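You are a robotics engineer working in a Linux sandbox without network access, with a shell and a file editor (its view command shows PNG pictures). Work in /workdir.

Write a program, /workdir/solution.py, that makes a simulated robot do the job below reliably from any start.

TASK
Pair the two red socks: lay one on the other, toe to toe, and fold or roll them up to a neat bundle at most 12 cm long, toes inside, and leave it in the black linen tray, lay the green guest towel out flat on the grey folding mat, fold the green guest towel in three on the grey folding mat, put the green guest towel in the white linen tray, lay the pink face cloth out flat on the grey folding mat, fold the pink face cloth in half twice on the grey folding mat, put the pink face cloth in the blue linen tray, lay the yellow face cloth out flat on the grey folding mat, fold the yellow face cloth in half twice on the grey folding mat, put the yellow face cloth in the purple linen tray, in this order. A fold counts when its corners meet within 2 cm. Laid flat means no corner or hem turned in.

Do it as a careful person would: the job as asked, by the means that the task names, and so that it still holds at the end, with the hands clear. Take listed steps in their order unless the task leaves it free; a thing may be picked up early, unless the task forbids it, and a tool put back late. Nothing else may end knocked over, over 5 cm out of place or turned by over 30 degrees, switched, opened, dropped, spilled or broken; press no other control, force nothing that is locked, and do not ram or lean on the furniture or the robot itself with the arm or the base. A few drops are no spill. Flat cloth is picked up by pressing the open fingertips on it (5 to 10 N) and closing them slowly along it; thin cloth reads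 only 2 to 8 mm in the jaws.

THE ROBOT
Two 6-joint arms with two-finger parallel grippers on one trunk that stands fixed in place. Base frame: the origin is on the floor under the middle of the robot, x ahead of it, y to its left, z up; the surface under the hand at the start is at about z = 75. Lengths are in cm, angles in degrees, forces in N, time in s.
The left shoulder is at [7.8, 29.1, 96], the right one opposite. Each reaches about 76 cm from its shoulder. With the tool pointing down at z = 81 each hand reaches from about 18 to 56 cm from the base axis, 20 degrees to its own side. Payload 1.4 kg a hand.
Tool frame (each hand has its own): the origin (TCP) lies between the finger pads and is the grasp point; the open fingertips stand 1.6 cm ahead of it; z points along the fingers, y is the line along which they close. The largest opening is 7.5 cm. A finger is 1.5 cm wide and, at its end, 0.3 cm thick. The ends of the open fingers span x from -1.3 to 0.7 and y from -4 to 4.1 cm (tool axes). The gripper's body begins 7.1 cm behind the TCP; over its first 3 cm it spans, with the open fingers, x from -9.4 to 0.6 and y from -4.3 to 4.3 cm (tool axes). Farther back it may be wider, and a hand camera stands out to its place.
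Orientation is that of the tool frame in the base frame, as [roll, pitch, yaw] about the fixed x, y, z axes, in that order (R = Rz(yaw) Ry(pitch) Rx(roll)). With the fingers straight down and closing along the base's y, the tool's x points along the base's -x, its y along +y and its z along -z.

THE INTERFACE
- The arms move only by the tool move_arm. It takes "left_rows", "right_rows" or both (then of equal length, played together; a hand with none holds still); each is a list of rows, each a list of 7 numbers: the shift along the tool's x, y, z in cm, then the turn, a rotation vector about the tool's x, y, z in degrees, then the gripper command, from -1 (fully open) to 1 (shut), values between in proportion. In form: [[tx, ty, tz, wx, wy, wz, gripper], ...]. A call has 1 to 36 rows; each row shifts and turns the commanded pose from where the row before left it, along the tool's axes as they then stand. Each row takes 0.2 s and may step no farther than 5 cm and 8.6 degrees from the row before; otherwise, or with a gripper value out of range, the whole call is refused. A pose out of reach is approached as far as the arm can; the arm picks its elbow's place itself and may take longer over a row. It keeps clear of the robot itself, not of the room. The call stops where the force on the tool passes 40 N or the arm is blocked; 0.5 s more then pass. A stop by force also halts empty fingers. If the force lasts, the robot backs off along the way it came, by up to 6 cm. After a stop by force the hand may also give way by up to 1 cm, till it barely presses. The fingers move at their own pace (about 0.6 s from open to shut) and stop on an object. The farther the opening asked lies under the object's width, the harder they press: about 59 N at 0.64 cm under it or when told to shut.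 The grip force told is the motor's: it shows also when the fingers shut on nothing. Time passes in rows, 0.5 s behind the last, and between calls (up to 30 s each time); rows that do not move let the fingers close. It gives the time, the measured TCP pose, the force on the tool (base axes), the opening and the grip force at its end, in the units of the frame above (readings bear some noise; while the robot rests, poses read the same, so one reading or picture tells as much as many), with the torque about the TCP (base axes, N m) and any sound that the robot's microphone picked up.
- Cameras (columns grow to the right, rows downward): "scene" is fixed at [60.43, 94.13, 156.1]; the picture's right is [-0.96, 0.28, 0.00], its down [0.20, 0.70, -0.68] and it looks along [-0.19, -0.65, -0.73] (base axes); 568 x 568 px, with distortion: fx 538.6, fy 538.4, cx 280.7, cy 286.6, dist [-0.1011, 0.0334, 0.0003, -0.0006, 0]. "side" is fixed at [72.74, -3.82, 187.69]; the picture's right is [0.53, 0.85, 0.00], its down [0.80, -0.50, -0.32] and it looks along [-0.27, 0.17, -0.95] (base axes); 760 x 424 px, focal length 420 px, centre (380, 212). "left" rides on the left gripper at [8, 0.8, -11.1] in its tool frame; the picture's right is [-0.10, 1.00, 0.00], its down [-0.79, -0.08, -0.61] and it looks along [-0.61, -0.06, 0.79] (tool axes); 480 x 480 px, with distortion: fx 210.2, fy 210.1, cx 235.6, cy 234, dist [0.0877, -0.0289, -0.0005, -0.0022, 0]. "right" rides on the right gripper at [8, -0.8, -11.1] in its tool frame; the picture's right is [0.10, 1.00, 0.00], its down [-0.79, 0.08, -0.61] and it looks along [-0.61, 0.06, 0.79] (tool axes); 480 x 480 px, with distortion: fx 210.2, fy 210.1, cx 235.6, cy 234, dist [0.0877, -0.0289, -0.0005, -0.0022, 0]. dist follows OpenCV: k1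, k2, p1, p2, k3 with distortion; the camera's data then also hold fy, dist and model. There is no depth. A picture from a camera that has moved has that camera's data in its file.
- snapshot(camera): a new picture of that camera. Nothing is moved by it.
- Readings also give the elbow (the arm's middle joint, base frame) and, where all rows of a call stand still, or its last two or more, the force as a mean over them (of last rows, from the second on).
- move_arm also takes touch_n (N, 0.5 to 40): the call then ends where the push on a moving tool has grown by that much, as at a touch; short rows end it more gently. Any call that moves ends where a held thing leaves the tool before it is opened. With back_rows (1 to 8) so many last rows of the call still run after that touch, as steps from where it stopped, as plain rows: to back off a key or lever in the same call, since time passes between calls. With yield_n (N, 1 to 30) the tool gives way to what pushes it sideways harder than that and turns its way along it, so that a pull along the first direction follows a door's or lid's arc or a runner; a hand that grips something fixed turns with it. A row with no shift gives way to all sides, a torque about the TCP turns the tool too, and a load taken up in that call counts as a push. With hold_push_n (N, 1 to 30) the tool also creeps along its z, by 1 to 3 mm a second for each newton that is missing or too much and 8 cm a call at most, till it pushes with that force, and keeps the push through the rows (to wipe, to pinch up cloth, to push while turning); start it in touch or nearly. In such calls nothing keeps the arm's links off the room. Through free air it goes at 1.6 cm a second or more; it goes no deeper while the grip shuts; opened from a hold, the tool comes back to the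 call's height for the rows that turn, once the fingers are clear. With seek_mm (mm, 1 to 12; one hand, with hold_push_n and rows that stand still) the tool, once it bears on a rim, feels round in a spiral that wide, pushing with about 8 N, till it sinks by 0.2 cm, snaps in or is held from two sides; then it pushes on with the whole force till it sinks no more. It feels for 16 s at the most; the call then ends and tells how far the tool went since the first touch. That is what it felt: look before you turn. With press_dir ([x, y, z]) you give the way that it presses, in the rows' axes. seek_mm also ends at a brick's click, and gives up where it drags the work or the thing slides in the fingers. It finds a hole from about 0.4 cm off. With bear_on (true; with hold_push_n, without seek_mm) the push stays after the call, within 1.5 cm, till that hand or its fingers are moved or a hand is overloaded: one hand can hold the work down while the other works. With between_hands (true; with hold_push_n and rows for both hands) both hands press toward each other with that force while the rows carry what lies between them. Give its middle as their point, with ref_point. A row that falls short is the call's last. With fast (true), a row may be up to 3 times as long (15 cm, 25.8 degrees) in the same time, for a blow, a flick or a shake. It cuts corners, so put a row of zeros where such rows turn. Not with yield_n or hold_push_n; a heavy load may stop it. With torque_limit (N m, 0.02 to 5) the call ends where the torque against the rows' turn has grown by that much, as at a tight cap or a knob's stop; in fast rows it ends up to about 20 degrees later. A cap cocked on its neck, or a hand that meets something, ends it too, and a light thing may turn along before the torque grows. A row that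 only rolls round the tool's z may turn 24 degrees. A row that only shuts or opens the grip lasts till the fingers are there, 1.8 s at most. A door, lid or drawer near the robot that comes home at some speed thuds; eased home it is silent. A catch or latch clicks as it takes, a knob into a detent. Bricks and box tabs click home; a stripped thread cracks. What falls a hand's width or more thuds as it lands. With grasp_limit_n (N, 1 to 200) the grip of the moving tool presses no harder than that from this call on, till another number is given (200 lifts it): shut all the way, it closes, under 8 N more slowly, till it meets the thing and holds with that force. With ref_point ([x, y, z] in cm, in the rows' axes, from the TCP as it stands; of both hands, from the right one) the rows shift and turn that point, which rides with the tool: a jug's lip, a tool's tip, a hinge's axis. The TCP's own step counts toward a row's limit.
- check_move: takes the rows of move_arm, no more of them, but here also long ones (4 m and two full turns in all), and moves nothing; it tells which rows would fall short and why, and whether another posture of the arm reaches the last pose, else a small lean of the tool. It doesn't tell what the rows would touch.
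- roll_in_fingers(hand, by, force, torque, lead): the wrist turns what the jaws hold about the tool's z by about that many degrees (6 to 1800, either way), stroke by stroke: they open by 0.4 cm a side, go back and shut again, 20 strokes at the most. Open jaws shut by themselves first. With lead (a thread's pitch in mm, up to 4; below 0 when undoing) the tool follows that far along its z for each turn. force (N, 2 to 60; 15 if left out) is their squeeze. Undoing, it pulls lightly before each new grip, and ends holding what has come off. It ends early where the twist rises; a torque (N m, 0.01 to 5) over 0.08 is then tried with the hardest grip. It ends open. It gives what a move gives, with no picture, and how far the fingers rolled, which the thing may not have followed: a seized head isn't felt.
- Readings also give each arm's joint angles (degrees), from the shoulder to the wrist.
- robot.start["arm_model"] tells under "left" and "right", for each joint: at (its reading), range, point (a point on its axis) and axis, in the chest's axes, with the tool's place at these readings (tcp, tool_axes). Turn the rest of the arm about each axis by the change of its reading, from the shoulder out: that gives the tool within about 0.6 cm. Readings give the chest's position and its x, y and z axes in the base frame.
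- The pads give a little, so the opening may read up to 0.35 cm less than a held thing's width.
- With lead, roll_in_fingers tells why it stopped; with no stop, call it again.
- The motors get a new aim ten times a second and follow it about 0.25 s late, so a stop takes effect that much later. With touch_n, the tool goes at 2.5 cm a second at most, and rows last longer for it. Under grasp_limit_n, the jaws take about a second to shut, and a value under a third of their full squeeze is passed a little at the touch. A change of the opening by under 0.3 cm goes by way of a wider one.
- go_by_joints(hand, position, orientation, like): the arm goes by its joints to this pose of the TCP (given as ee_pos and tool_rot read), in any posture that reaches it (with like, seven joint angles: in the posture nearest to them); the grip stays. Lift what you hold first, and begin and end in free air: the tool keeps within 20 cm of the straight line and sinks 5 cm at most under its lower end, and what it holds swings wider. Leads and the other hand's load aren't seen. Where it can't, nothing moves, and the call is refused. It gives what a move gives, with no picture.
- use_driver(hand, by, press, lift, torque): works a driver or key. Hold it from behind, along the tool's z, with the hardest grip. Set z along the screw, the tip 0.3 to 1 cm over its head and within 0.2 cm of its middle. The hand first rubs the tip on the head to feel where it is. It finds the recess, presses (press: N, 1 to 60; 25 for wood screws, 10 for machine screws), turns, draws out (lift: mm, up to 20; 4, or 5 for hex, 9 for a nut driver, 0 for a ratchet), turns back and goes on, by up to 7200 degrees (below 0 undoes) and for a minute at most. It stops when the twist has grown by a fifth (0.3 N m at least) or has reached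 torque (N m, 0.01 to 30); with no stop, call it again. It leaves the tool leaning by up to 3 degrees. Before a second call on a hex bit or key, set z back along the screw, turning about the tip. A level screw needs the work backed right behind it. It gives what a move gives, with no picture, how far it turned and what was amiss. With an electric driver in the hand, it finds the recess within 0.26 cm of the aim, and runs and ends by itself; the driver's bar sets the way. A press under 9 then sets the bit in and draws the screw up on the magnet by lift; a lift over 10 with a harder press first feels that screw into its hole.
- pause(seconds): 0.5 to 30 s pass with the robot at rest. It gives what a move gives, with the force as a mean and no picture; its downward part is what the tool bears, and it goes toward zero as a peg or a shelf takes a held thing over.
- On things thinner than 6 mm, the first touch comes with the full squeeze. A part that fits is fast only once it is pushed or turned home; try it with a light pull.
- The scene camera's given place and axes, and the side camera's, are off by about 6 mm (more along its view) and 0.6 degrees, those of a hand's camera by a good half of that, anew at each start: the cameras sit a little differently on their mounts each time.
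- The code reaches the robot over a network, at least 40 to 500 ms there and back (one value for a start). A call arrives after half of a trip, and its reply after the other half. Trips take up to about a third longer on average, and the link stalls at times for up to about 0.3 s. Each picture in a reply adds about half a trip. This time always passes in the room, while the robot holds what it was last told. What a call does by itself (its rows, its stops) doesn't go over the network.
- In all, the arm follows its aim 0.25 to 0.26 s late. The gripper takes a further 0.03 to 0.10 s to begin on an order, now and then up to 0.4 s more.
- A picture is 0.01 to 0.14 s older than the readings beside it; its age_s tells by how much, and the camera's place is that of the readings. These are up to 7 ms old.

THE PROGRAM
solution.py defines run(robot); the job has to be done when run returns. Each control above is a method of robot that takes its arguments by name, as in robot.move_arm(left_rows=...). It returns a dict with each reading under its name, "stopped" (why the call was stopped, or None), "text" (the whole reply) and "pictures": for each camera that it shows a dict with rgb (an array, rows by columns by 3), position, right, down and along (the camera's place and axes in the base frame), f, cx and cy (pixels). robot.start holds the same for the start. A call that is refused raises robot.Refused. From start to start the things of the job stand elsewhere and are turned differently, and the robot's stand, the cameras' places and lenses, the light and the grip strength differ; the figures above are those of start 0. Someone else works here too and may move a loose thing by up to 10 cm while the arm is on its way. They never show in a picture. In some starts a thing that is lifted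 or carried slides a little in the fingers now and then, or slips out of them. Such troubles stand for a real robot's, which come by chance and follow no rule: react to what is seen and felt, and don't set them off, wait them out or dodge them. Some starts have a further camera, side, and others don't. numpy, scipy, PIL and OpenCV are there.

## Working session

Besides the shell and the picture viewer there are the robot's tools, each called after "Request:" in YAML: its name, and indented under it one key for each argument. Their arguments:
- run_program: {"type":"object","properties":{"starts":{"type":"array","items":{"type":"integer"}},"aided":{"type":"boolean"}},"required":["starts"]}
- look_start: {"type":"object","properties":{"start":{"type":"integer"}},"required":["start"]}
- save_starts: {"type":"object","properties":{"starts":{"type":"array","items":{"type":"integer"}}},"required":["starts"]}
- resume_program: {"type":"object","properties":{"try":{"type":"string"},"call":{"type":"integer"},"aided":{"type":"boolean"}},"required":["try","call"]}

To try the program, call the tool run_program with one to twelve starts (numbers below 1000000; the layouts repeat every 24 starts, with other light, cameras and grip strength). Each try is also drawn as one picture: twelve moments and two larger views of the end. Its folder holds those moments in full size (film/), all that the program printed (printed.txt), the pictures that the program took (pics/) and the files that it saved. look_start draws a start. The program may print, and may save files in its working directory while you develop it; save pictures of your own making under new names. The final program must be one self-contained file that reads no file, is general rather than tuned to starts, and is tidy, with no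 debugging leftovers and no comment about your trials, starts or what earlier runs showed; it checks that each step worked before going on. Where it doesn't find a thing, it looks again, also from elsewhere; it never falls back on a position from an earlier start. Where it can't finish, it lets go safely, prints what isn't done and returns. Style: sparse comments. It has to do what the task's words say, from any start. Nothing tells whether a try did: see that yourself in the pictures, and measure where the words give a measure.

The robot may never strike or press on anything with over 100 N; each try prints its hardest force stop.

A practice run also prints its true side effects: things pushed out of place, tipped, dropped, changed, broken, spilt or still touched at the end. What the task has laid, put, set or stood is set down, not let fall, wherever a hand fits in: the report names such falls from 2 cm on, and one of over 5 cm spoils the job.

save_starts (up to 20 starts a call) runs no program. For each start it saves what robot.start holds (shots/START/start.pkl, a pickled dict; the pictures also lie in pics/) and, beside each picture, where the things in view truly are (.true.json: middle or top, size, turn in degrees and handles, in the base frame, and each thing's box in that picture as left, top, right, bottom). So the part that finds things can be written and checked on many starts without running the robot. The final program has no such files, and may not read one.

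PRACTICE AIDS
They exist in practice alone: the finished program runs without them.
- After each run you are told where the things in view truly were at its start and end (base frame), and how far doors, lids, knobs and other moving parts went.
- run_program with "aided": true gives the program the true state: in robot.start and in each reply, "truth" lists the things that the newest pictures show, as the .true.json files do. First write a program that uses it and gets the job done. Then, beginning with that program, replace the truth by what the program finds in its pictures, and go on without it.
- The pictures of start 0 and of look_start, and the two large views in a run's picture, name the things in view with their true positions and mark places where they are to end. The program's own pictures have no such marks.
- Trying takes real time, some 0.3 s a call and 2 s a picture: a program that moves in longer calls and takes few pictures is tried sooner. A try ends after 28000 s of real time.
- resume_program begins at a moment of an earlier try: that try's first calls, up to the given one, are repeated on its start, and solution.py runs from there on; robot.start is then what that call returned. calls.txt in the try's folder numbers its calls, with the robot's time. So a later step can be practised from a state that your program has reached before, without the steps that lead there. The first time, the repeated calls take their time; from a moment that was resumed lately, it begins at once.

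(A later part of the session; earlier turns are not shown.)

View /workdir/runs/023_start74/film.png

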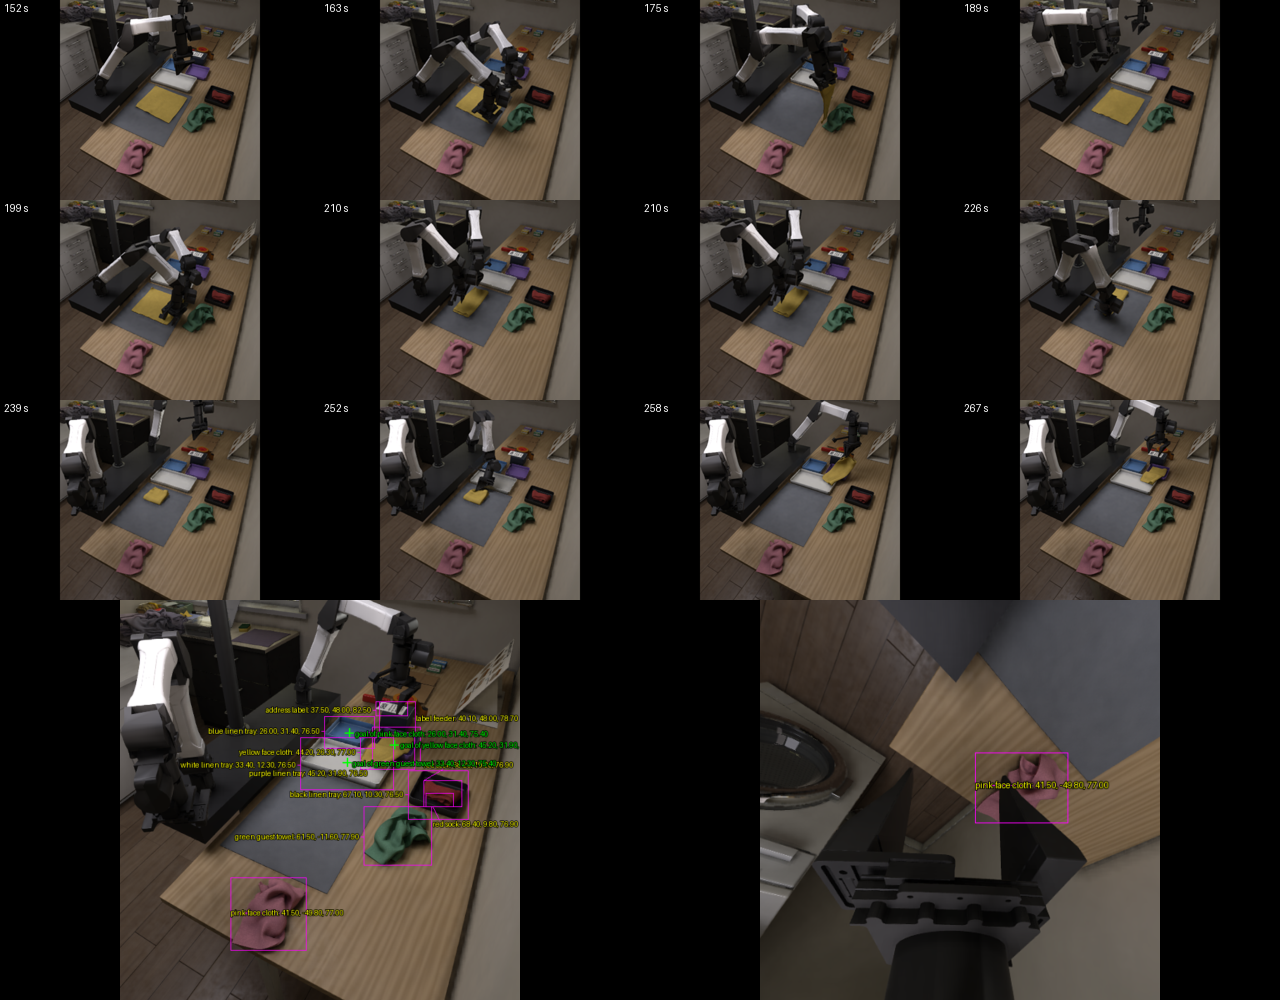

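```bash
cd /workdir && wc -l src/*.py && cat src/a_base.py src/d_rig.py src/f_hands.py
```

```text
   159 src/a_base.py
   119 src/b_view.py
   109 src/c_world.py
   228 src/d_rig.py
   121 src/dev.py
   227 src/e_see.py
   292 src/f_hands.py
   171 src/g_cloth.py
   263 src/h_fold.py
   152 src/i_socks.py
    19 src/j_job.py
    19 src/x_base.py
    11 src/x_dev.py
    70 src/x_e1.py
   100 src/x_e2.py
    31 src/x_map.py
    30 src/x_map2.py
    83 src/x_prim.py
    19 src/x_res.py
     1 src/x_states.py
     4 src/x_t.py
  2228 total
import functools
import itertools
import math
import re

import cv2
import numpy as np
from scipy import ndimage, spatial
from scipy.spatial.transform import Rotation

HANDS = ("left", "right")
SIDE = {"left": 1.0, "right": -1.0}
UP = np.array([0.0, 0.0, 1.0])
OPEN, SHUT = -1.0, 1.0


class Failed(Exception):
    """The job can't be finished."""


class Upset(Exception):
    """The piece didn't come out as it should and has to be begun again."""


# ---------------------------------------------------------------- geometry

def vec(*a):
    return np.array(a, float)


def norm(v):
    return float(np.linalg.norm(v))


def unit(v):
    return np.asarray(v, float) / (norm(v) + 1e-12)


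def at(xy, z):
    return vec(xy[0], xy[1], z)


def perp(v):
    return vec(-v[1], v[0])


def heading(v):
    return math.degrees(math.atan2(v[1], v[0]))


def toward(deg):
    return vec(math.cos(math.radians(deg)), math.sin(math.radians(deg)))


def wrap(deg, period=360.0):
    return (deg + period / 2) % period - period / 2


def rot(rotvec_deg):
    return cv2.Rodrigues(np.radians(np.asarray(rotvec_deg, float)))[0]


def rotvec(R):
    return np.degrees(Rotation.from_matrix(R).as_rotvec())


def tool_frame(yaw, lean=0.0):
    """Fingers down, camera looking along `yaw`; `lean` swings the fingers that way."""
    angles = np.stack(np.broadcast_arrays(yaw, -np.asarray(lean)), -1)
    return Rotation.from_euler("ZY", angles, degrees=True).as_matrix() * [-1, 1, -1]


def tipped(way, deg):
    """The turn that swings fingers that point down by `deg` toward the level direction `way`."""
    return Rotation.from_rotvec(raised(np.asarray(way)[..., ::-1] * [deg, -deg], 0.0), degrees=True).as_matrix()


def raised(pts, z):
    pts = np.asarray(pts, float)
    return np.concatenate([pts[..., :2], np.full(pts.shape[:-1] + (1,), z)], -1)


def rectangle(centre, yaw, size):
    u, v = toward(yaw) * size[0] / 2, toward(yaw + 90) * size[1] / 2
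    return np.array([u + v, v - u, -u - v, u - v]) + centre


# ---------------------------------------------------------------- arm

SHOULDER_Z, UPPER, FORE, WRIST, FINGER, CRANK, TIP = 96.0, 26.4, (24.5, 6.0), 7.4, 16.63, 4.4, 1.6
LIMITS = np.array([[-145, 170], [-85, 115], [31, 172], [-85, 85], [5, 175], [-114, 114]], float)
PLATE = vec(15.4, 41.5, 85.5)  # how far the robot's base plate reaches in x, y and z

# the hand as balls in tool axes: place, radius toward the robot's body, radius toward the other arm, lowest height
HAND_BALLS = np.array([(x, s * y, *rest) for x, y, *rest in (
    (0, 2.5, 0.5, 2.7, 1.7, 70), (-1, 3.5, -4, 4.0, 2.0, 77.3),
    (-1.8, 3.5, -8.6, 3.3, 1.7, 79.5), (-7, 3.5, -8.6, 4.7, 1.7, 79.5)) for s in (1, -1)]
    + [(-4.4, 0, -13, 4.2, 3.5, 81), (3, 0, -12, 2.4, 2.0, 79.5), (8, 0, -11.5, 2.9, 2.2, 79.7)])
LINK_RADII = (5.0, 4.8, 5.9, 3.8, 4.0, 5.0, 7.2, 5.2, 5.8, 4.8)
OUTER_RADII, RADII = np.r_[HAND_BALLS[:, 3], LINK_RADII], np.r_[HAND_BALLS[:, 4], LINK_RADII]


def arm_base(hand):
    return vec(6.0, 30.0 * SIDE[hand])


def forward(hand, q):
    """TCP, tool axes and the centres of the arm's balls, for one set of joint angles or many."""
    s, j = SIDE[hand], np.radians(q).T[..., None]
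    az, lift, pitch = -s * j[0], j[1] + j[2] - math.pi / 2, j[1] + j[2] + j[3] - math.pi / 2
    out = np.concatenate([np.cos(az), np.sin(az), 0 * az], -1)
    shoulder = at(arm_base(hand), SHOULDER_Z) + 2 * out
    elbow = shoulder + UPPER * (np.sin(j[1]) * out + np.cos(j[1]) * UP)
    wrist = elbow + np.cos(lift) * (FORE[0] * out + FORE[1] * UP) + np.sin(lift) * (FORE[1] * out - FORE[0] * UP)
    centre = wrist + WRIST * (np.cos(pitch) * out - np.sin(pitch) * UP)
    R = (Rotation.from_euler("ZYZ", np.concatenate([az, pitch, s * (j[4] - math.pi / 2)], -1))
         * Rotation.from_euler("XY", np.concatenate([-s * j[5], 0 * az + math.pi / 2], -1))).as_matrix()
    p = centre + R @ vec(CRANK, 0, FINGER)
    links = ([centre, centre + 4.5 * (np.sin(pitch) * out + np.cos(pitch) * UP)]
             + [wrist + t * (elbow - wrist) for t in (0, 0.25, 0.5, 0.75, 1)]
             + [shoulder + t * (elbow - shoulder) for t in (0.75, 0.25, 0.5)])
    return p, R, np.concatenate([p[..., None, :] + HAND_BALLS[:, :3] @ R.swapaxes(-1, -2), np.stack(links, -2)], -2)


def inverse(hand, p, R):
    """Joint angles with the elbow up, for one pose or many; beyond the arm's length the elbow overstretches."""
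    s, fore = SIDE[hand], math.hypot(*FORE)
    (yx, yy, yz), (zx, zy, zz) = R[..., 1].T, R[..., 2].T
    cx, cy, cz = (p - FINGER * R[..., 2] - CRANK * R[..., 0] - at(arm_base(hand), SHOULDER_Z)).T
    az = np.arctan2(cy, cx)
    ca, sa = np.cos(az), np.sin(az)
    pitch, swing = np.arctan2(-zz, zx * ca + zy * sa), np.arcsin(0.999999 * (zy * ca - zx * sa))
    cp, sp = np.cos(pitch), np.sin(pitch)
    r, h = np.hypot(cx, cy) - 2.0 - WRIST * cp, cz + WRIST * sp
    far = np.hypot(r, h)
    d = np.minimum(np.maximum(far, 2.0), UPPER + fore - 1e-3)
    q2 = np.arctan2(r, h) - np.arccos((UPPER ** 2 + d * d - fore ** 2) / (2 * UPPER * d))
    q3 = np.arccos((d * d - UPPER ** 2 - fore ** 2) / (2 * UPPER * fore)) + math.atan2(FORE[1], FORE[0])
    out = yx * ca + yy * sa
    roll = np.arctan2(out * sp + yz * cp, (yy * ca - yx * sa) * np.cos(swing) - (out * cp - yz * sp) * np.sin(swing))
    return np.degrees([-s * az, q2, q3 - 0.1 * (far - d), pitch - q2 - q3 + math.pi / 2,
                       math.pi / 2 + s * swing, -s * roll]).T


def body_gap(hand, pts):
    """Room left between the hand and the robot's plate, its mast or the upper arm."""
    own = pts[:, :len(HAND_BALLS)]
    over = np.abs(own) - PLATE
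    gaps = [np.linalg.norm(np.maximum(over, 0), axis=-1) + np.minimum(over.max(-1), 0),
            np.linalg.norm(own[..., :2], axis=-1) - 5.0,
            np.linalg.norm(own - pts[:, -1:], axis=-1) - 4.5,
            np.linalg.norm(own - at(arm_base(hand), SHOULDER_Z - 2), axis=-1) - 6.0]
    return (np.min(gaps, 0) - HAND_BALLS[:, 3]).min(1)


def arm_gaps(a, b):
    """Room between the arms, for every pose of one with every pose of the other."""
    d = spatial.distance.cdist(a.reshape(-1, 3), b.reshape(-1, 3)).reshape(len(a), len(RADII), len(b), len(RADII))
    return ((d - RADII[:, None, None]).min(1) - RADII).min(-1)
# ---------------------------------------------------------------- motion

CRUISE_Z = 85.0
BLOCKED = 10.0  # plans that cost this much can't be carried out

# tilts (about x and y) and spins (about z) by which a carrying hand may depart from the axes wished for
OFFSETS = np.array(sorted(((x, y, spin) for x in range(-72, 73, 8) for y in range(-72, 73, 8) if math.hypot(x, y) < 73
                           for spin in (0, 15, -15, 30, -30, 50, -50, 75, -75)), key=norm), float)
OFFSET_TURNS = (Rotation.from_rotvec(OFFSETS * [1, 1, 0], degrees=True)
                * Rotation.from_rotvec(OFFSETS * [0, 0, 1], degrees=True)).as_matrix()


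def between(a, b, t):
    return a[0] + t * (b[0] - a[0]), a[1] @ rot(t * rotvec(a[1].T @ b[1]))


def other(hand):
    return HANDS[1 - HANDS.index(hand)]


def jaws(opening):
    return 1 - 2 * min(opening, 7.5) / 7.5


def tip_pose(tip, R):
    return tip - TIP * R[..., 2], R


def parked(hand):
    yaw = 55 * SIDE[hand]
    return at(arm_base(hand) + 22 * toward(yaw), 97), tool_frame(yaw)


class Rig:
    """Moves the hands and takes pictures, all in true poses."""

    def __init__(self, robot):
        self.robot, self.now, self.world = robot, robot.start, World()
        self.command = {h: self.reading(h) for h in HANDS}
        self.grip = {h: jaws(self.gap(h)) for h in HANDS}

    def reading(self, hand):
        R = Rotation.from_euler("xyz", self.now[hand + "_tool_rot"], degrees=True).as_matrix()
        return np.array(self.now[hand + "_ee_pos"], float), R

    def pose(self, hand):
        return self.world.true_pose(hand, self.reading(hand))

    def tip(self, hand):
        p, R = self.pose(hand)
        return p + TIP * R[:, 2]

    def aim(self, hand):
        return self.world.true_pose(hand, self.command[hand])

    def gap(self, hand):
        return self.now[hand + "_finger_gap"]

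    def force(self, hand):
        return np.array(self.now.get(hand + "_mean force", self.now[hand + "_contact_force"]), float)

    def mask_arms(self, view):
        for h in HANDS:
            p, R = self.reading(h)
            if h == view.name:
                view.free[310:, 60:440] = 0
                for s in (-1, 1):
                    y = self.gap(h) / 2
                    finger = [(1.3, y - 0.5, 1.9), (1.3, y + 0.9, 1.9), (1.0, y + 2.9, -5.5), (1.0, y - 0.5, -7),
                              (-5, y - 0.6, -7), (-1.5, y - 0.6, 1.6)]
                    uv = view.project(p + (np.array(finger) * [1, s, 1]) @ R.T)
                    cv2.fillConvexPoly(view.free, cv2.convexHull(uv[uv[:, 0] > -1e3].astype(np.int32)), 0.0)
                continue
            pts = forward(h, inverse(h, *self.pose(h)))[2]
            for uv, depth, r in zip(view.project(pts), (pts - view.pos) @ view.R[:, 2], OUTER_RADII + 0.7):
                if depth > r and uv[0] > -1e3:
                    cv2.circle(view.free, (int(uv[0]), int(uv[1])), int(view.K[0, 0] * r / depth) + 2, 0.0, -1)
        return view

    def view_of(self, name, pic, **options):
        view = self.mask_arms(View(name, pic))
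        return self.world.place(view, self.reading(name) if name in HANDS else None, **options)

    def look(self, name, **options):
        return self.view_of(name, self.robot.snapshot(camera=name)["pictures"][name], **options)

    # planning

    def room(self, hand, p, R):
        """For many poses: the room left to joint limits, robot and table, and the arm's balls."""
        q = self.world.read_joints(hand, p, R)
        pts = forward(hand, q)[2]
        slack = np.minimum(q - LIMITS[:, 0], LIMITS[:, 1] - q).min(1)
        height = (p[:, 2:] + R[:, 2] @ HAND_BALLS[:, :3].T - HAND_BALLS[:, 5]).min(1)
        return np.min([slack / 4, body_gap(hand, pts) - 1.2, height], 0), pts

    def choose(self, wishes, rise=0.0):
        """wishes: hand -> (fingertip, axes to choose from, their costs). Returns the cost and each hand's choice."""
        ranked = []
        for h, (tip, Rs, cost) in wishes.items():
            room, pts = self.room(h, *tip_pose(tip, Rs))
            if rise:
                room = np.minimum(room, self.room(h, *tip_pose(tip + rise * UP, Rs))[0])
            cost = cost + (room < 0) * (BLOCKED - 5 * room) + 0.3 * np.clip(1.5 - room, 0, 1.5)
            order = np.argsort(cost)[:120]
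            ranked.append((order, cost[order], pts[order]))
        if len(ranked) == 1:
            return ranked[0][1][0], {h: ranked[0][0][0] for h in wishes}
        (ia, ca, a), (ib, cb, b) = ranked
        if arm_gaps(a[:1], b[:1]) > 3.5:
            return ca[0] + cb[0], dict(zip(wishes, (ia[0], ib[0])))
        gap = arm_gaps(a, b)
        total = ca[:, None] + cb + 0.6 * np.maximum(3.5 - gap, 0) + (gap < 1.2) * BLOCKED
        i, j = np.unravel_index(total.argmin(), total.shape)
        return total[i, j], dict(zip(wishes, (ia[i], ib[j])))

    def route(self, paths):
        """paths: hand -> list of (fingertip, axes wished for). Returns the worst cost and poses within reach."""
        poses, last, worst = {h: [] for h in paths}, {}, 0.0
        for stops in zip(*paths.values()):
            for count in (60, len(OFFSETS)):
                offsets, wishes = OFFSETS[:count], {}
                for h, (tip, R) in zip(paths, stops):
                    cost = ((offsets / [40, 40, 45]) ** 2 + ((offsets - last.get(h, offsets)) / 40) ** 2).sum(1)
                    wishes[h] = (tip, OFFSET_TURNS[:count] @ R, cost)
                cost, chosen = self.choose(wishes)
                if cost < 0.5:
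                    break
            worst = max(worst, cost)
            for h, i in chosen.items():
                last[h] = 0.7 * OFFSETS[i]
                poses[h].append(tip_pose(wishes[h][0], wishes[h][1][i]))
        return worst, poses

    def swing(self, starts, goals):
        """Poses along the joints' straight way, kept high in between, and the least room on it."""
        t, poses, pts, room = np.linspace(0, 1, 13)[:, None], {}, [], 9.0
        for h in HANDS:
            a, b = starts[h], goals.get(h, starts[h])
            q = (1 - t) * inverse(h, *a) + t * inverse(h, *b)
            q[1:-1] = np.clip(q[1:-1], *LIMITS.T)
            p, R, _ = forward(h, q)
            ramps = [end[0][2] + 1.5 * np.linalg.norm(p[:, :2] - end[0][:2], axis=1) for end in (a, b)]
            p[:, 2] = np.maximum(p[:, 2], np.minimum(np.minimum(*ramps), CRUISE_Z + TIP))
            left, balls = self.room(h, p, R)
            pts.append(balls)
            if h in goals:
                poses[h], room = list(zip(p, R))[1:], min(room, left[1:-1].min() - min(left[0], left[-1], 0) + 0.4)
        gap = np.diag(arm_gaps(*pts))
        return poses, min(room, gap[1:-1].min() - min(gap[0], gap[-1], 4.0) + 0.5)

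    # moving

    def play(self, tracks, onward=0, **options):
        """tracks: hand -> list of (position, axes, grip), one a row. Returns why it ended early, or None.
        Up to `onward` times it goes on past a row that falls short or the loss of what a hand held."""
        count, first = max(len(t) for t in tracks.values()), 0
        while first < count:
            rows = {}
            for h, track in tracks.items():
                p, R = self.command[h]
                rows[h + "_rows"] = []
                for i in range(first, min(first + 36, count)):
                    *pose, g = track[min(i, len(track) - 1)]
                    p2, R2, _ = forward(h, self.world.read_joints(h, *pose))
                    shift, turn = R.T @ (p2 - p), rotvec(R.T @ R2)
                    share = 1 / max(1.0, norm(shift) / 4.95, norm(turn) / 8.5)
                    shift, turn = shift * share * (norm(shift) > 0.02), turn * share * (norm(turn) > 0.05)
                    rows[h + "_rows"].append([float(v) for v in (*shift, *turn, g)])
                    p, R = p + R @ shift, R @ rot(turn)
                self.command[h], self.grip[h] = (p, R), g
            self.now = self.robot.move_arm(**rows, **options)
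            why = self.now["stopped"] or next((s for s in self.now["text"].split("\n") if "out of reach" in s), None)
            if not why:
                first += 36
                continue
            for h in tracks:
                self.command[h] = self.reading(h)
            row = re.search(r"row (\d+)", why)
< truncated lines 362-431 >
...er the cloth's edge. `mark` is a corner to aim by, `haul`
    how far the whole piece is drawn along first, and `least` the opening at which the fingers stop."""

    def __init__(self, point, out, give, opening, layers=1, dip=4.0, ends=None, turn=0.0, over=False, mark=None,
                 haul=(0, 0), least=0.0):
        self.point, self.out, self.give, self.opening, self.layers, self.dip = point, out, give, opening, layers, dip
        self.ends, self.turn, self.over = point if ends is None else ends, turn, over
        self.mark, self.haul, self.least = mark, vec(*haul), least
        self.gap, self.drop = opening / math.cos(math.radians(dip)), opening / 2 * math.tan(math.radians(dip))
        self.height = max(self.drop + 0.35 * (dip > 12), 0.45 * layers - 0.1 - self.drop)

    def spin(self, out):
        """How far a hand that closed along `out` has to turn."""
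        return self.turn - (out - self.out) * (2 if self.over else 1)

    def choices(self, hand, crowding):
        """Fingertip places, axes, costs and closing headings."""
        off, side, lean = (a.ravel() for a in np.meshgrid(
            np.linspace(-self.give, self.give, 2 * math.ceil(self.give / 12) + 1), (90, -90),
            (0, 7, -7, 14, -14, 21, -21, 27, 32, 37, 41)))
        out = self.out + off
        yaw, ways = out + side, np.c_[np.cos(np.radians(out)), np.sin(np.radians(out))]
        tips, Rs = raised(self.point + ways * self.opening / 2, MAT_Z + self.height), tipped(-ways, self.dip) @ tool_frame(yaw, lean)
        fingers = np.concatenate([(FINGER_EDGES + (0, self.gap / 2, 0)) * (1, s, 1) for s in (1, -1)])
        twist = wrap(yaw - heading(self.point - arm_base(hand)))
        later = twist + self.spin(out) + heading(self.point - arm_base(hand)) - heading(self.ends - arm_base(hand))
        cost = (0.5 * (off / max(self.give, 12)) ** 2 + (lean / 35) ** 2 + (twist / 200) ** 2
                + (np.maximum(np.abs(later) - 95, 0) / 40) ** 2 + crowding((tips[:, None] + fingers @ Rs.swapaxes(1, 2))[..., :2]))
        return tips, Rs, cost, out


class Grip:
    """How a hand takes hold of a spot."""

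    def __init__(self, spot, tip, axes, out):
        self.spot, self.tip, self.axes, self.out = spot, tip, axes, out
        self.ends, self.yaw = spot.ends, heading(-perp(axes[:2, 1]))

    def turned(self, share):
        """Upright axes after that share of the turn that the spot asks for."""
        return tool_frame(self.yaw + share * self.spot.spin(self.out))


class Hands(Rig):
    """Looks at cloth and trays, pinches cloth and lets it go."""

    def __init__(self, robot):
        super().__init__(robot)
        self.trays = {colour: Tray(colour, size) for colour, size in TRAY_SIZES.items()}
        self.looks, self.other_cloth, self.missed, self.doubts = {h: 0 for h in HANDS}, [], [], 0

    def on_mat(self, x, y):
        return self.world.x[:2] + toward(self.world.x[2]) * x + toward(self.world.x[2] + 90) * y

    def overhang(self, pts):
        rel = (pts - self.world.x[:2]) @ rot([0, 0, self.world.x[2]])[:2, :2]
        return (np.abs(rel) - np.array(MAT_SIZE) / 2).max(-1)

    def found_trays(self):
        return [tray for tray in self.trays.values() if tray.centre is not None]

    def tray_room(self, pts):
        return np.min([np.full(pts.shape[:-1], 99.0)] + [tray.beyond(pts) for tray in self.found_trays()], 0)

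    def crowding(self, fingers):
        """The cost of putting fingers down, for many sets of points on them."""
        room = self.tray_room(fingers)
        cost = BLOCKED * ((room.min(1) < 0.6) & (room.max(1) > -1.1))
        for patch in self.other_cloth:
            cost = cost + 8.0 * (patch.at(fingers, cv2.dilate(patch.value, np.ones((5, 5)))) > 0.3).any(1)
        return cost

    # looking

    def get_bearings(self):
        """Finds the mat, which the cameras are set by, and the trays."""
        pictures = self.robot.start["pictures"]
        if self.world.find_mat([self.mask_arms(View("scene", pictures["scene"]))]) < 0.25:
            self.travel({})
            pictures = {name: self.robot.snapshot(camera=name)["pictures"][name] for name in ("scene",) + HANDS}
            if self.world.find_mat([self.mask_arms(View(*item)) for item in pictures.items()]) < 0.12:
                raise Failed("can't find the grey folding mat")
        views = [self.view_of(name, pictures[name], tips=name in HANDS) for name in ("scene",) + HANDS]
        for tray in self.trays.values():
            self.spot_tray(tray, views[:1])

    def viewpoint(self, pts, heights):
        """The hand and pose that show these places best."""
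        yaw, lean, z = (a.ravel() for a in np.meshgrid(np.arange(-150, 151, 15.0), (0, 6, 12, 19, 27, 36), heights))
        Rs, ahead = tool_frame(yaw, lean), np.c_[np.cos(np.radians(yaw)), np.sin(np.radians(yaw))]
        camera = Rs @ vec(8, 0, -11.1 - TIP)
        near, far = ((z - TIP + camera[:, 2] - MAT_Z) * np.tan(np.radians(lean + a)) for a in (-7, 28))
        across = ahead[:, ::-1] * [-1, 1]
        u, v = ahead @ pts.T, across @ pts.T
        place = (ahead * (u.max(1) + u.min(1) - near - far)[:, None] + across * (v.max(1) + v.min(1))[:, None]) / 2
        tips = np.c_[place - camera[:, :2], z - TIP]
        cost = 0.25 * np.maximum(np.ptp(u, axis=1) - (far - near), 0) + (lean / 20) ** 2 + np.abs(heights[0] - z) / 20
        options = []
        for h in HANDS:
            turn = np.degrees(np.arccos(np.clip(((Rs * self.aim(h)[1]).sum((1, 2)) - 1) / 2, -1, 1)))
            effort = turn / 300 + np.linalg.norm(tips - self.aim(h)[0], axis=1) / 120
            total, chosen = self.choose({h: (tips, Rs, cost + effort)})
            options.append((total, h, tip_pose(tips[chosen[h]], Rs[chosen[h]])))
        return min(options, key=lambda o: o[0])[1:]

    def view_over(self, pts, heights=(104, 101, 97)):
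        hand, pose = self.viewpoint(pts, heights)
        self.travel({hand: pose})
        self.looks[hand] += 1
        return self.look(hand, tips=self.looks[hand] < 3 and self.gap(hand) > 7.3)

    def sweep(self):
        """Ever more views of the table: the fixed camera's, then those of the hands from above."""
        views = [self.look("scene")]
        yield views
        for shift in ((0, 0), (26, 18), (26, -18), (0, -34), (0, 42), (30, 40)):
            views.append(self.view_over(rectangle(self.on_mat(*shift), 0, (26, 36))))
            yield views

    def spot_tray(self, tray, views):
        score, *place = tray.locate(views, self.on_mat(12, 25), 42)
        if score > 0.2:
            tray.centre, tray.yaw = place
        return score > 0.2

    def find_tray(self, colour):
        tray, views = self.trays[colour], self.sweep()
        while True:
            for _ in range(2 * (tray.centre is not None)):
                before, view = tray.centre, self.view_over(tray.corners(3))
                seen = tray.update([view])
                self.robot.keep("tray", [view]); self.robot.say("tray", colour, seen, tray.centre, tray.yaw, self.robot.tray_error(tray))  #DEV
                if not seen:
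                    break
                if norm(tray.centre - before) < 5:
                    return tray
            if not any(self.spot_tray(tray, more) for more in views):
                raise Failed(f"can't find the {colour} linen tray")

    def search(self, colour):
        """Pieces of that colour anywhere on the table."""
        middle = self.on_mat(8, 8)
        for views in self.sweep():
            found = [o for o in Patch(views, colour, middle, 58, CLOTH_Z + 1, 0.5).outlines(20)
                     if 12 < o.centre[0] < 82 and o.centre[1] < middle[1] + 52]
            if found:
                return found
        raise Failed(f"can't find anything {colour}")

    def survey(self, colour, around=None, z=CLOTH_Z):
        """Whole outlines of the pieces of that colour, looked for first around the given places."""
        for attempt in range(3):
            if around is None or attempt:
                found = self.search(colour)
                around = np.concatenate([o.pts for o in found if o.area > 0.3 * found[0].area])
            views, centre, focus = [], (around.max(0) + around.min(0)) / 2, around
            for _ in range(3):
                views.append(self.view_over(focus))
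                found = Patch(views, colour, centre, 40, z).outlines()
                found = [o for o in found if o.area > 0.25 * found[0].area and o.distance(around).min() < 20]
                hidden = [o.hidden for o in found if len(o.hidden) > 3]
                if not hidden:
                    break
                focus = np.concatenate([h + d for h in hidden for d in rectangle(vec(0, 0), 0, (10, 10))])
            if found:
                self.other_cloth = [Patch(views, c, centre, 40, CLOTH_Z, 0.5) for c in CLOTH_COLOURS if c != colour]
                for tray in self.found_trays():
                    if tray.beyond(found[0].pts).min() < 8:
                        tray.update(views, 0.4)
                self.robot.keep(colour, views, found)  #DEV
                return found
        raise Failed(f"can't get a look at anything {colour}")

    # pinching

    def misses(self, point):
        return sum(norm(point - p) < 4.5 for p in self.missed)

    def plan_pinch(self, spots):
        """The cost, and each hand's grip."""
        choices = {h: spot.choices(h, self.crowding) for h, spot in spots.items()}
        cost, chosen = self.choose({h: c[:3] for h, c in choices.items()}, rise=HOVER)
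        return cost, {h: Grip(spots[h], choices[h][0][i], choices[h][1][i], choices[h][3][i]) for h, i in chosen.items()}

    def reach_down(self, outline, grips, hover):
        """Sets the open fingers down after a close look at each spot. False if the cloth has moved or they are stopped."""
        if self.travel({h: tip_pose(g.tip + hover * UP, g.axes) for h, g in grips.items()}):
            self.missed += [g.spot.point for g in grips.values()]
            return False
        downs, patch = {}, outline.patch
        for h, g in grips.items():
            close = Patch([self.look(h, own=False)], patch.colour, g.tip[:2], 8, patch.z)
            shift, off = patch.shift_to(close, g.tip[:2])
            self.robot.keep("close", close.views); self.robot.say("close", h, shift, off, "yaw/lean", g.yaw, math.degrees(math.acos(min(1, -g.axes[2, 2]))))  #DEV
            if off > 0.15 or norm(shift) > 2.7:
                shift, self.doubts = 0 * shift, self.doubts + 1
                if self.doubts < 3:
                    return False
            self.command[h] = self.reading(h)
            downs[h] = [(*tip_pose(g.tip + at(shift, hover * t), g.axes), jaws(g.spot.gap)) for t in (0.75, 0.47, 0.2, 0)]
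        self.doubts = 0
        if self.play(downs):
            self.missed += [g.spot.point for g in grips.values()]
            self.let_go(grips)
            return False
        self.robot.say("down", *[x for h in grips for x in (self.tip(h), self.force(h))])  #DEV
        return True

    def bear_down(self, tracks, push, **options):
        """Plays tracks that press on the cloth, and notes where that has left the hands."""
        why = self.play(tracks, onward=2, hold_push_n=push, **options)
        for h in tracks:
            p = self.reading(h)[0]
            self.command[h] = at((p + self.command[h][0]) / 2, p[2] - 0.4), self.command[h][1]
        return why

    def pinch(self, outline, grips, hover=HOVER):
        """Takes the grips; the outer finger sweeps the edge up against the inner one. False, with open hands, if missed."""
        if not self.reach_down(outline, grips, hover):
            return False
        tracks, shares = {}, np.r_[0, 0, 0, np.linspace(0, 1, 6 + 3 * any(g.spot.dip > 12 for g in grips.values())), 1, 1, 1]
        for h, g in grips.items():
            (p, R), grip = self.aim(h), self.grip[h]
            sweep, fall = -toward(g.out) * (g.spot.dip > 0) * g.spot.opening / 2, max(g.spot.drop - 0.15 * g.spot.layers, 0.0)
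            tracks[h] = [(p + at(sweep * a, -min(g.spot.drop * a, fall)), R, grip + (jaws(g.spot.least) - grip) * b)
                         for a, b in zip(shares[1:], shares)]
        why = self.bear_down(tracks, max(3.0 + g.spot.layers for g in grips.values()), grasp_limit_n=self.robot.vary("squeeze", 9.0))
        for h, g in grips.items():
            g.tip = self.tip(h)
        self.robot.pinched(grips)  #DEV
        if not why and self.holding(grips):
            self.missed = []
            return True
        self.missed += [g.spot.point for h, g in grips.items() if why or not self.holding([h])]
        self.let_go(grips)
        return False

    def stroke(self, outline, point, shift, layers, push, across=None, opening=2.0):
        """Presses both fingertips on the top layer and slides it by `shift`."""
        across = perp(unit(shift)) if across is None else across
        spot = Spot(point - across * opening / 2, heading(across), 24, opening, layers, 0.0)
        cost, grips = cheapest([self.plan_pinch({h: spot}) for h in HANDS])
        if cost < BLOCKED and self.reach_down(outline, grips, HOVER + 1):
            steps = np.r_[0, 0, np.linspace(0, 1, 2 + math.ceil(norm(shift) / 0.4)), 1]
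            self.bear_down({h: [(self.aim(h)[0] + at(shift, 0) * t, self.aim(h)[1], self.grip[h]) for t in steps] for h in grips}, push)
            self.robot.say("stroked", *[x for h in grips for x in (self.tip(h), self.force(h))])  #DEV
            self.let_go(grips, 0.0)

    def holding(self, hands):
        return all(self.grip[h] > 0.85 and self.gap(h) > EMPTY_GAP and self.now[h + "_gripper_force"] > 2 for h in hands)

    def let_go(self, hands, opening=3.0, away=None, rise=5.0):
        """Opens the fingers, draws each hand `away` level with the cloth, and lifts it."""
        paths, grips = {}, {}
        for h in hands:
            (p, R), shift = self.aim(h), away[h] if away else vec(0, 0)
            paths[h] = [(p + TIP * R[:, 2] + at(shift * a, rise * b), R) for a, b in ((0.5, 0), (1, 0.06), (1, 0.3), (1, 0.65), (1, 1))]
            grips[h] = min(self.grip[h], jaws(opening + self.gap(h) * (self.grip[h] > 0.85)))
        ways = self.route(paths)[1]
        self.play({h: [(*pose, grips[h]) for pose in [self.aim(h)] * 2 + ways[h]] for h in hands}, onward=2)

    def stand_down(self):
        """Sets down whatever is still held and takes the hands out of the way."""
        for h in HANDS:
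            if self.holding([h]):
                tip, place = self.tip(h), self.on_mat(0, 12 * SIDE[h])
                way = [tip, at(tip, max(tip[2], CRUISE_Z)), at(place, CRUISE_Z), at(place, MAT_Z + 3)]
                way = way if self.overhang(tip[:2]) > 0 else [tip, at(tip, MAT_Z + 3)]
                self.go(self.route({h: [(p, self.aim(h)[1]) for p in spaced(way)]})[1], 2.0, onward=4)
            if self.grip[h] > 0.85 or self.tip(h)[2] < CRUISE_Z - 5:
                self.let_go([h], 7.0)
        self.travel({})
```

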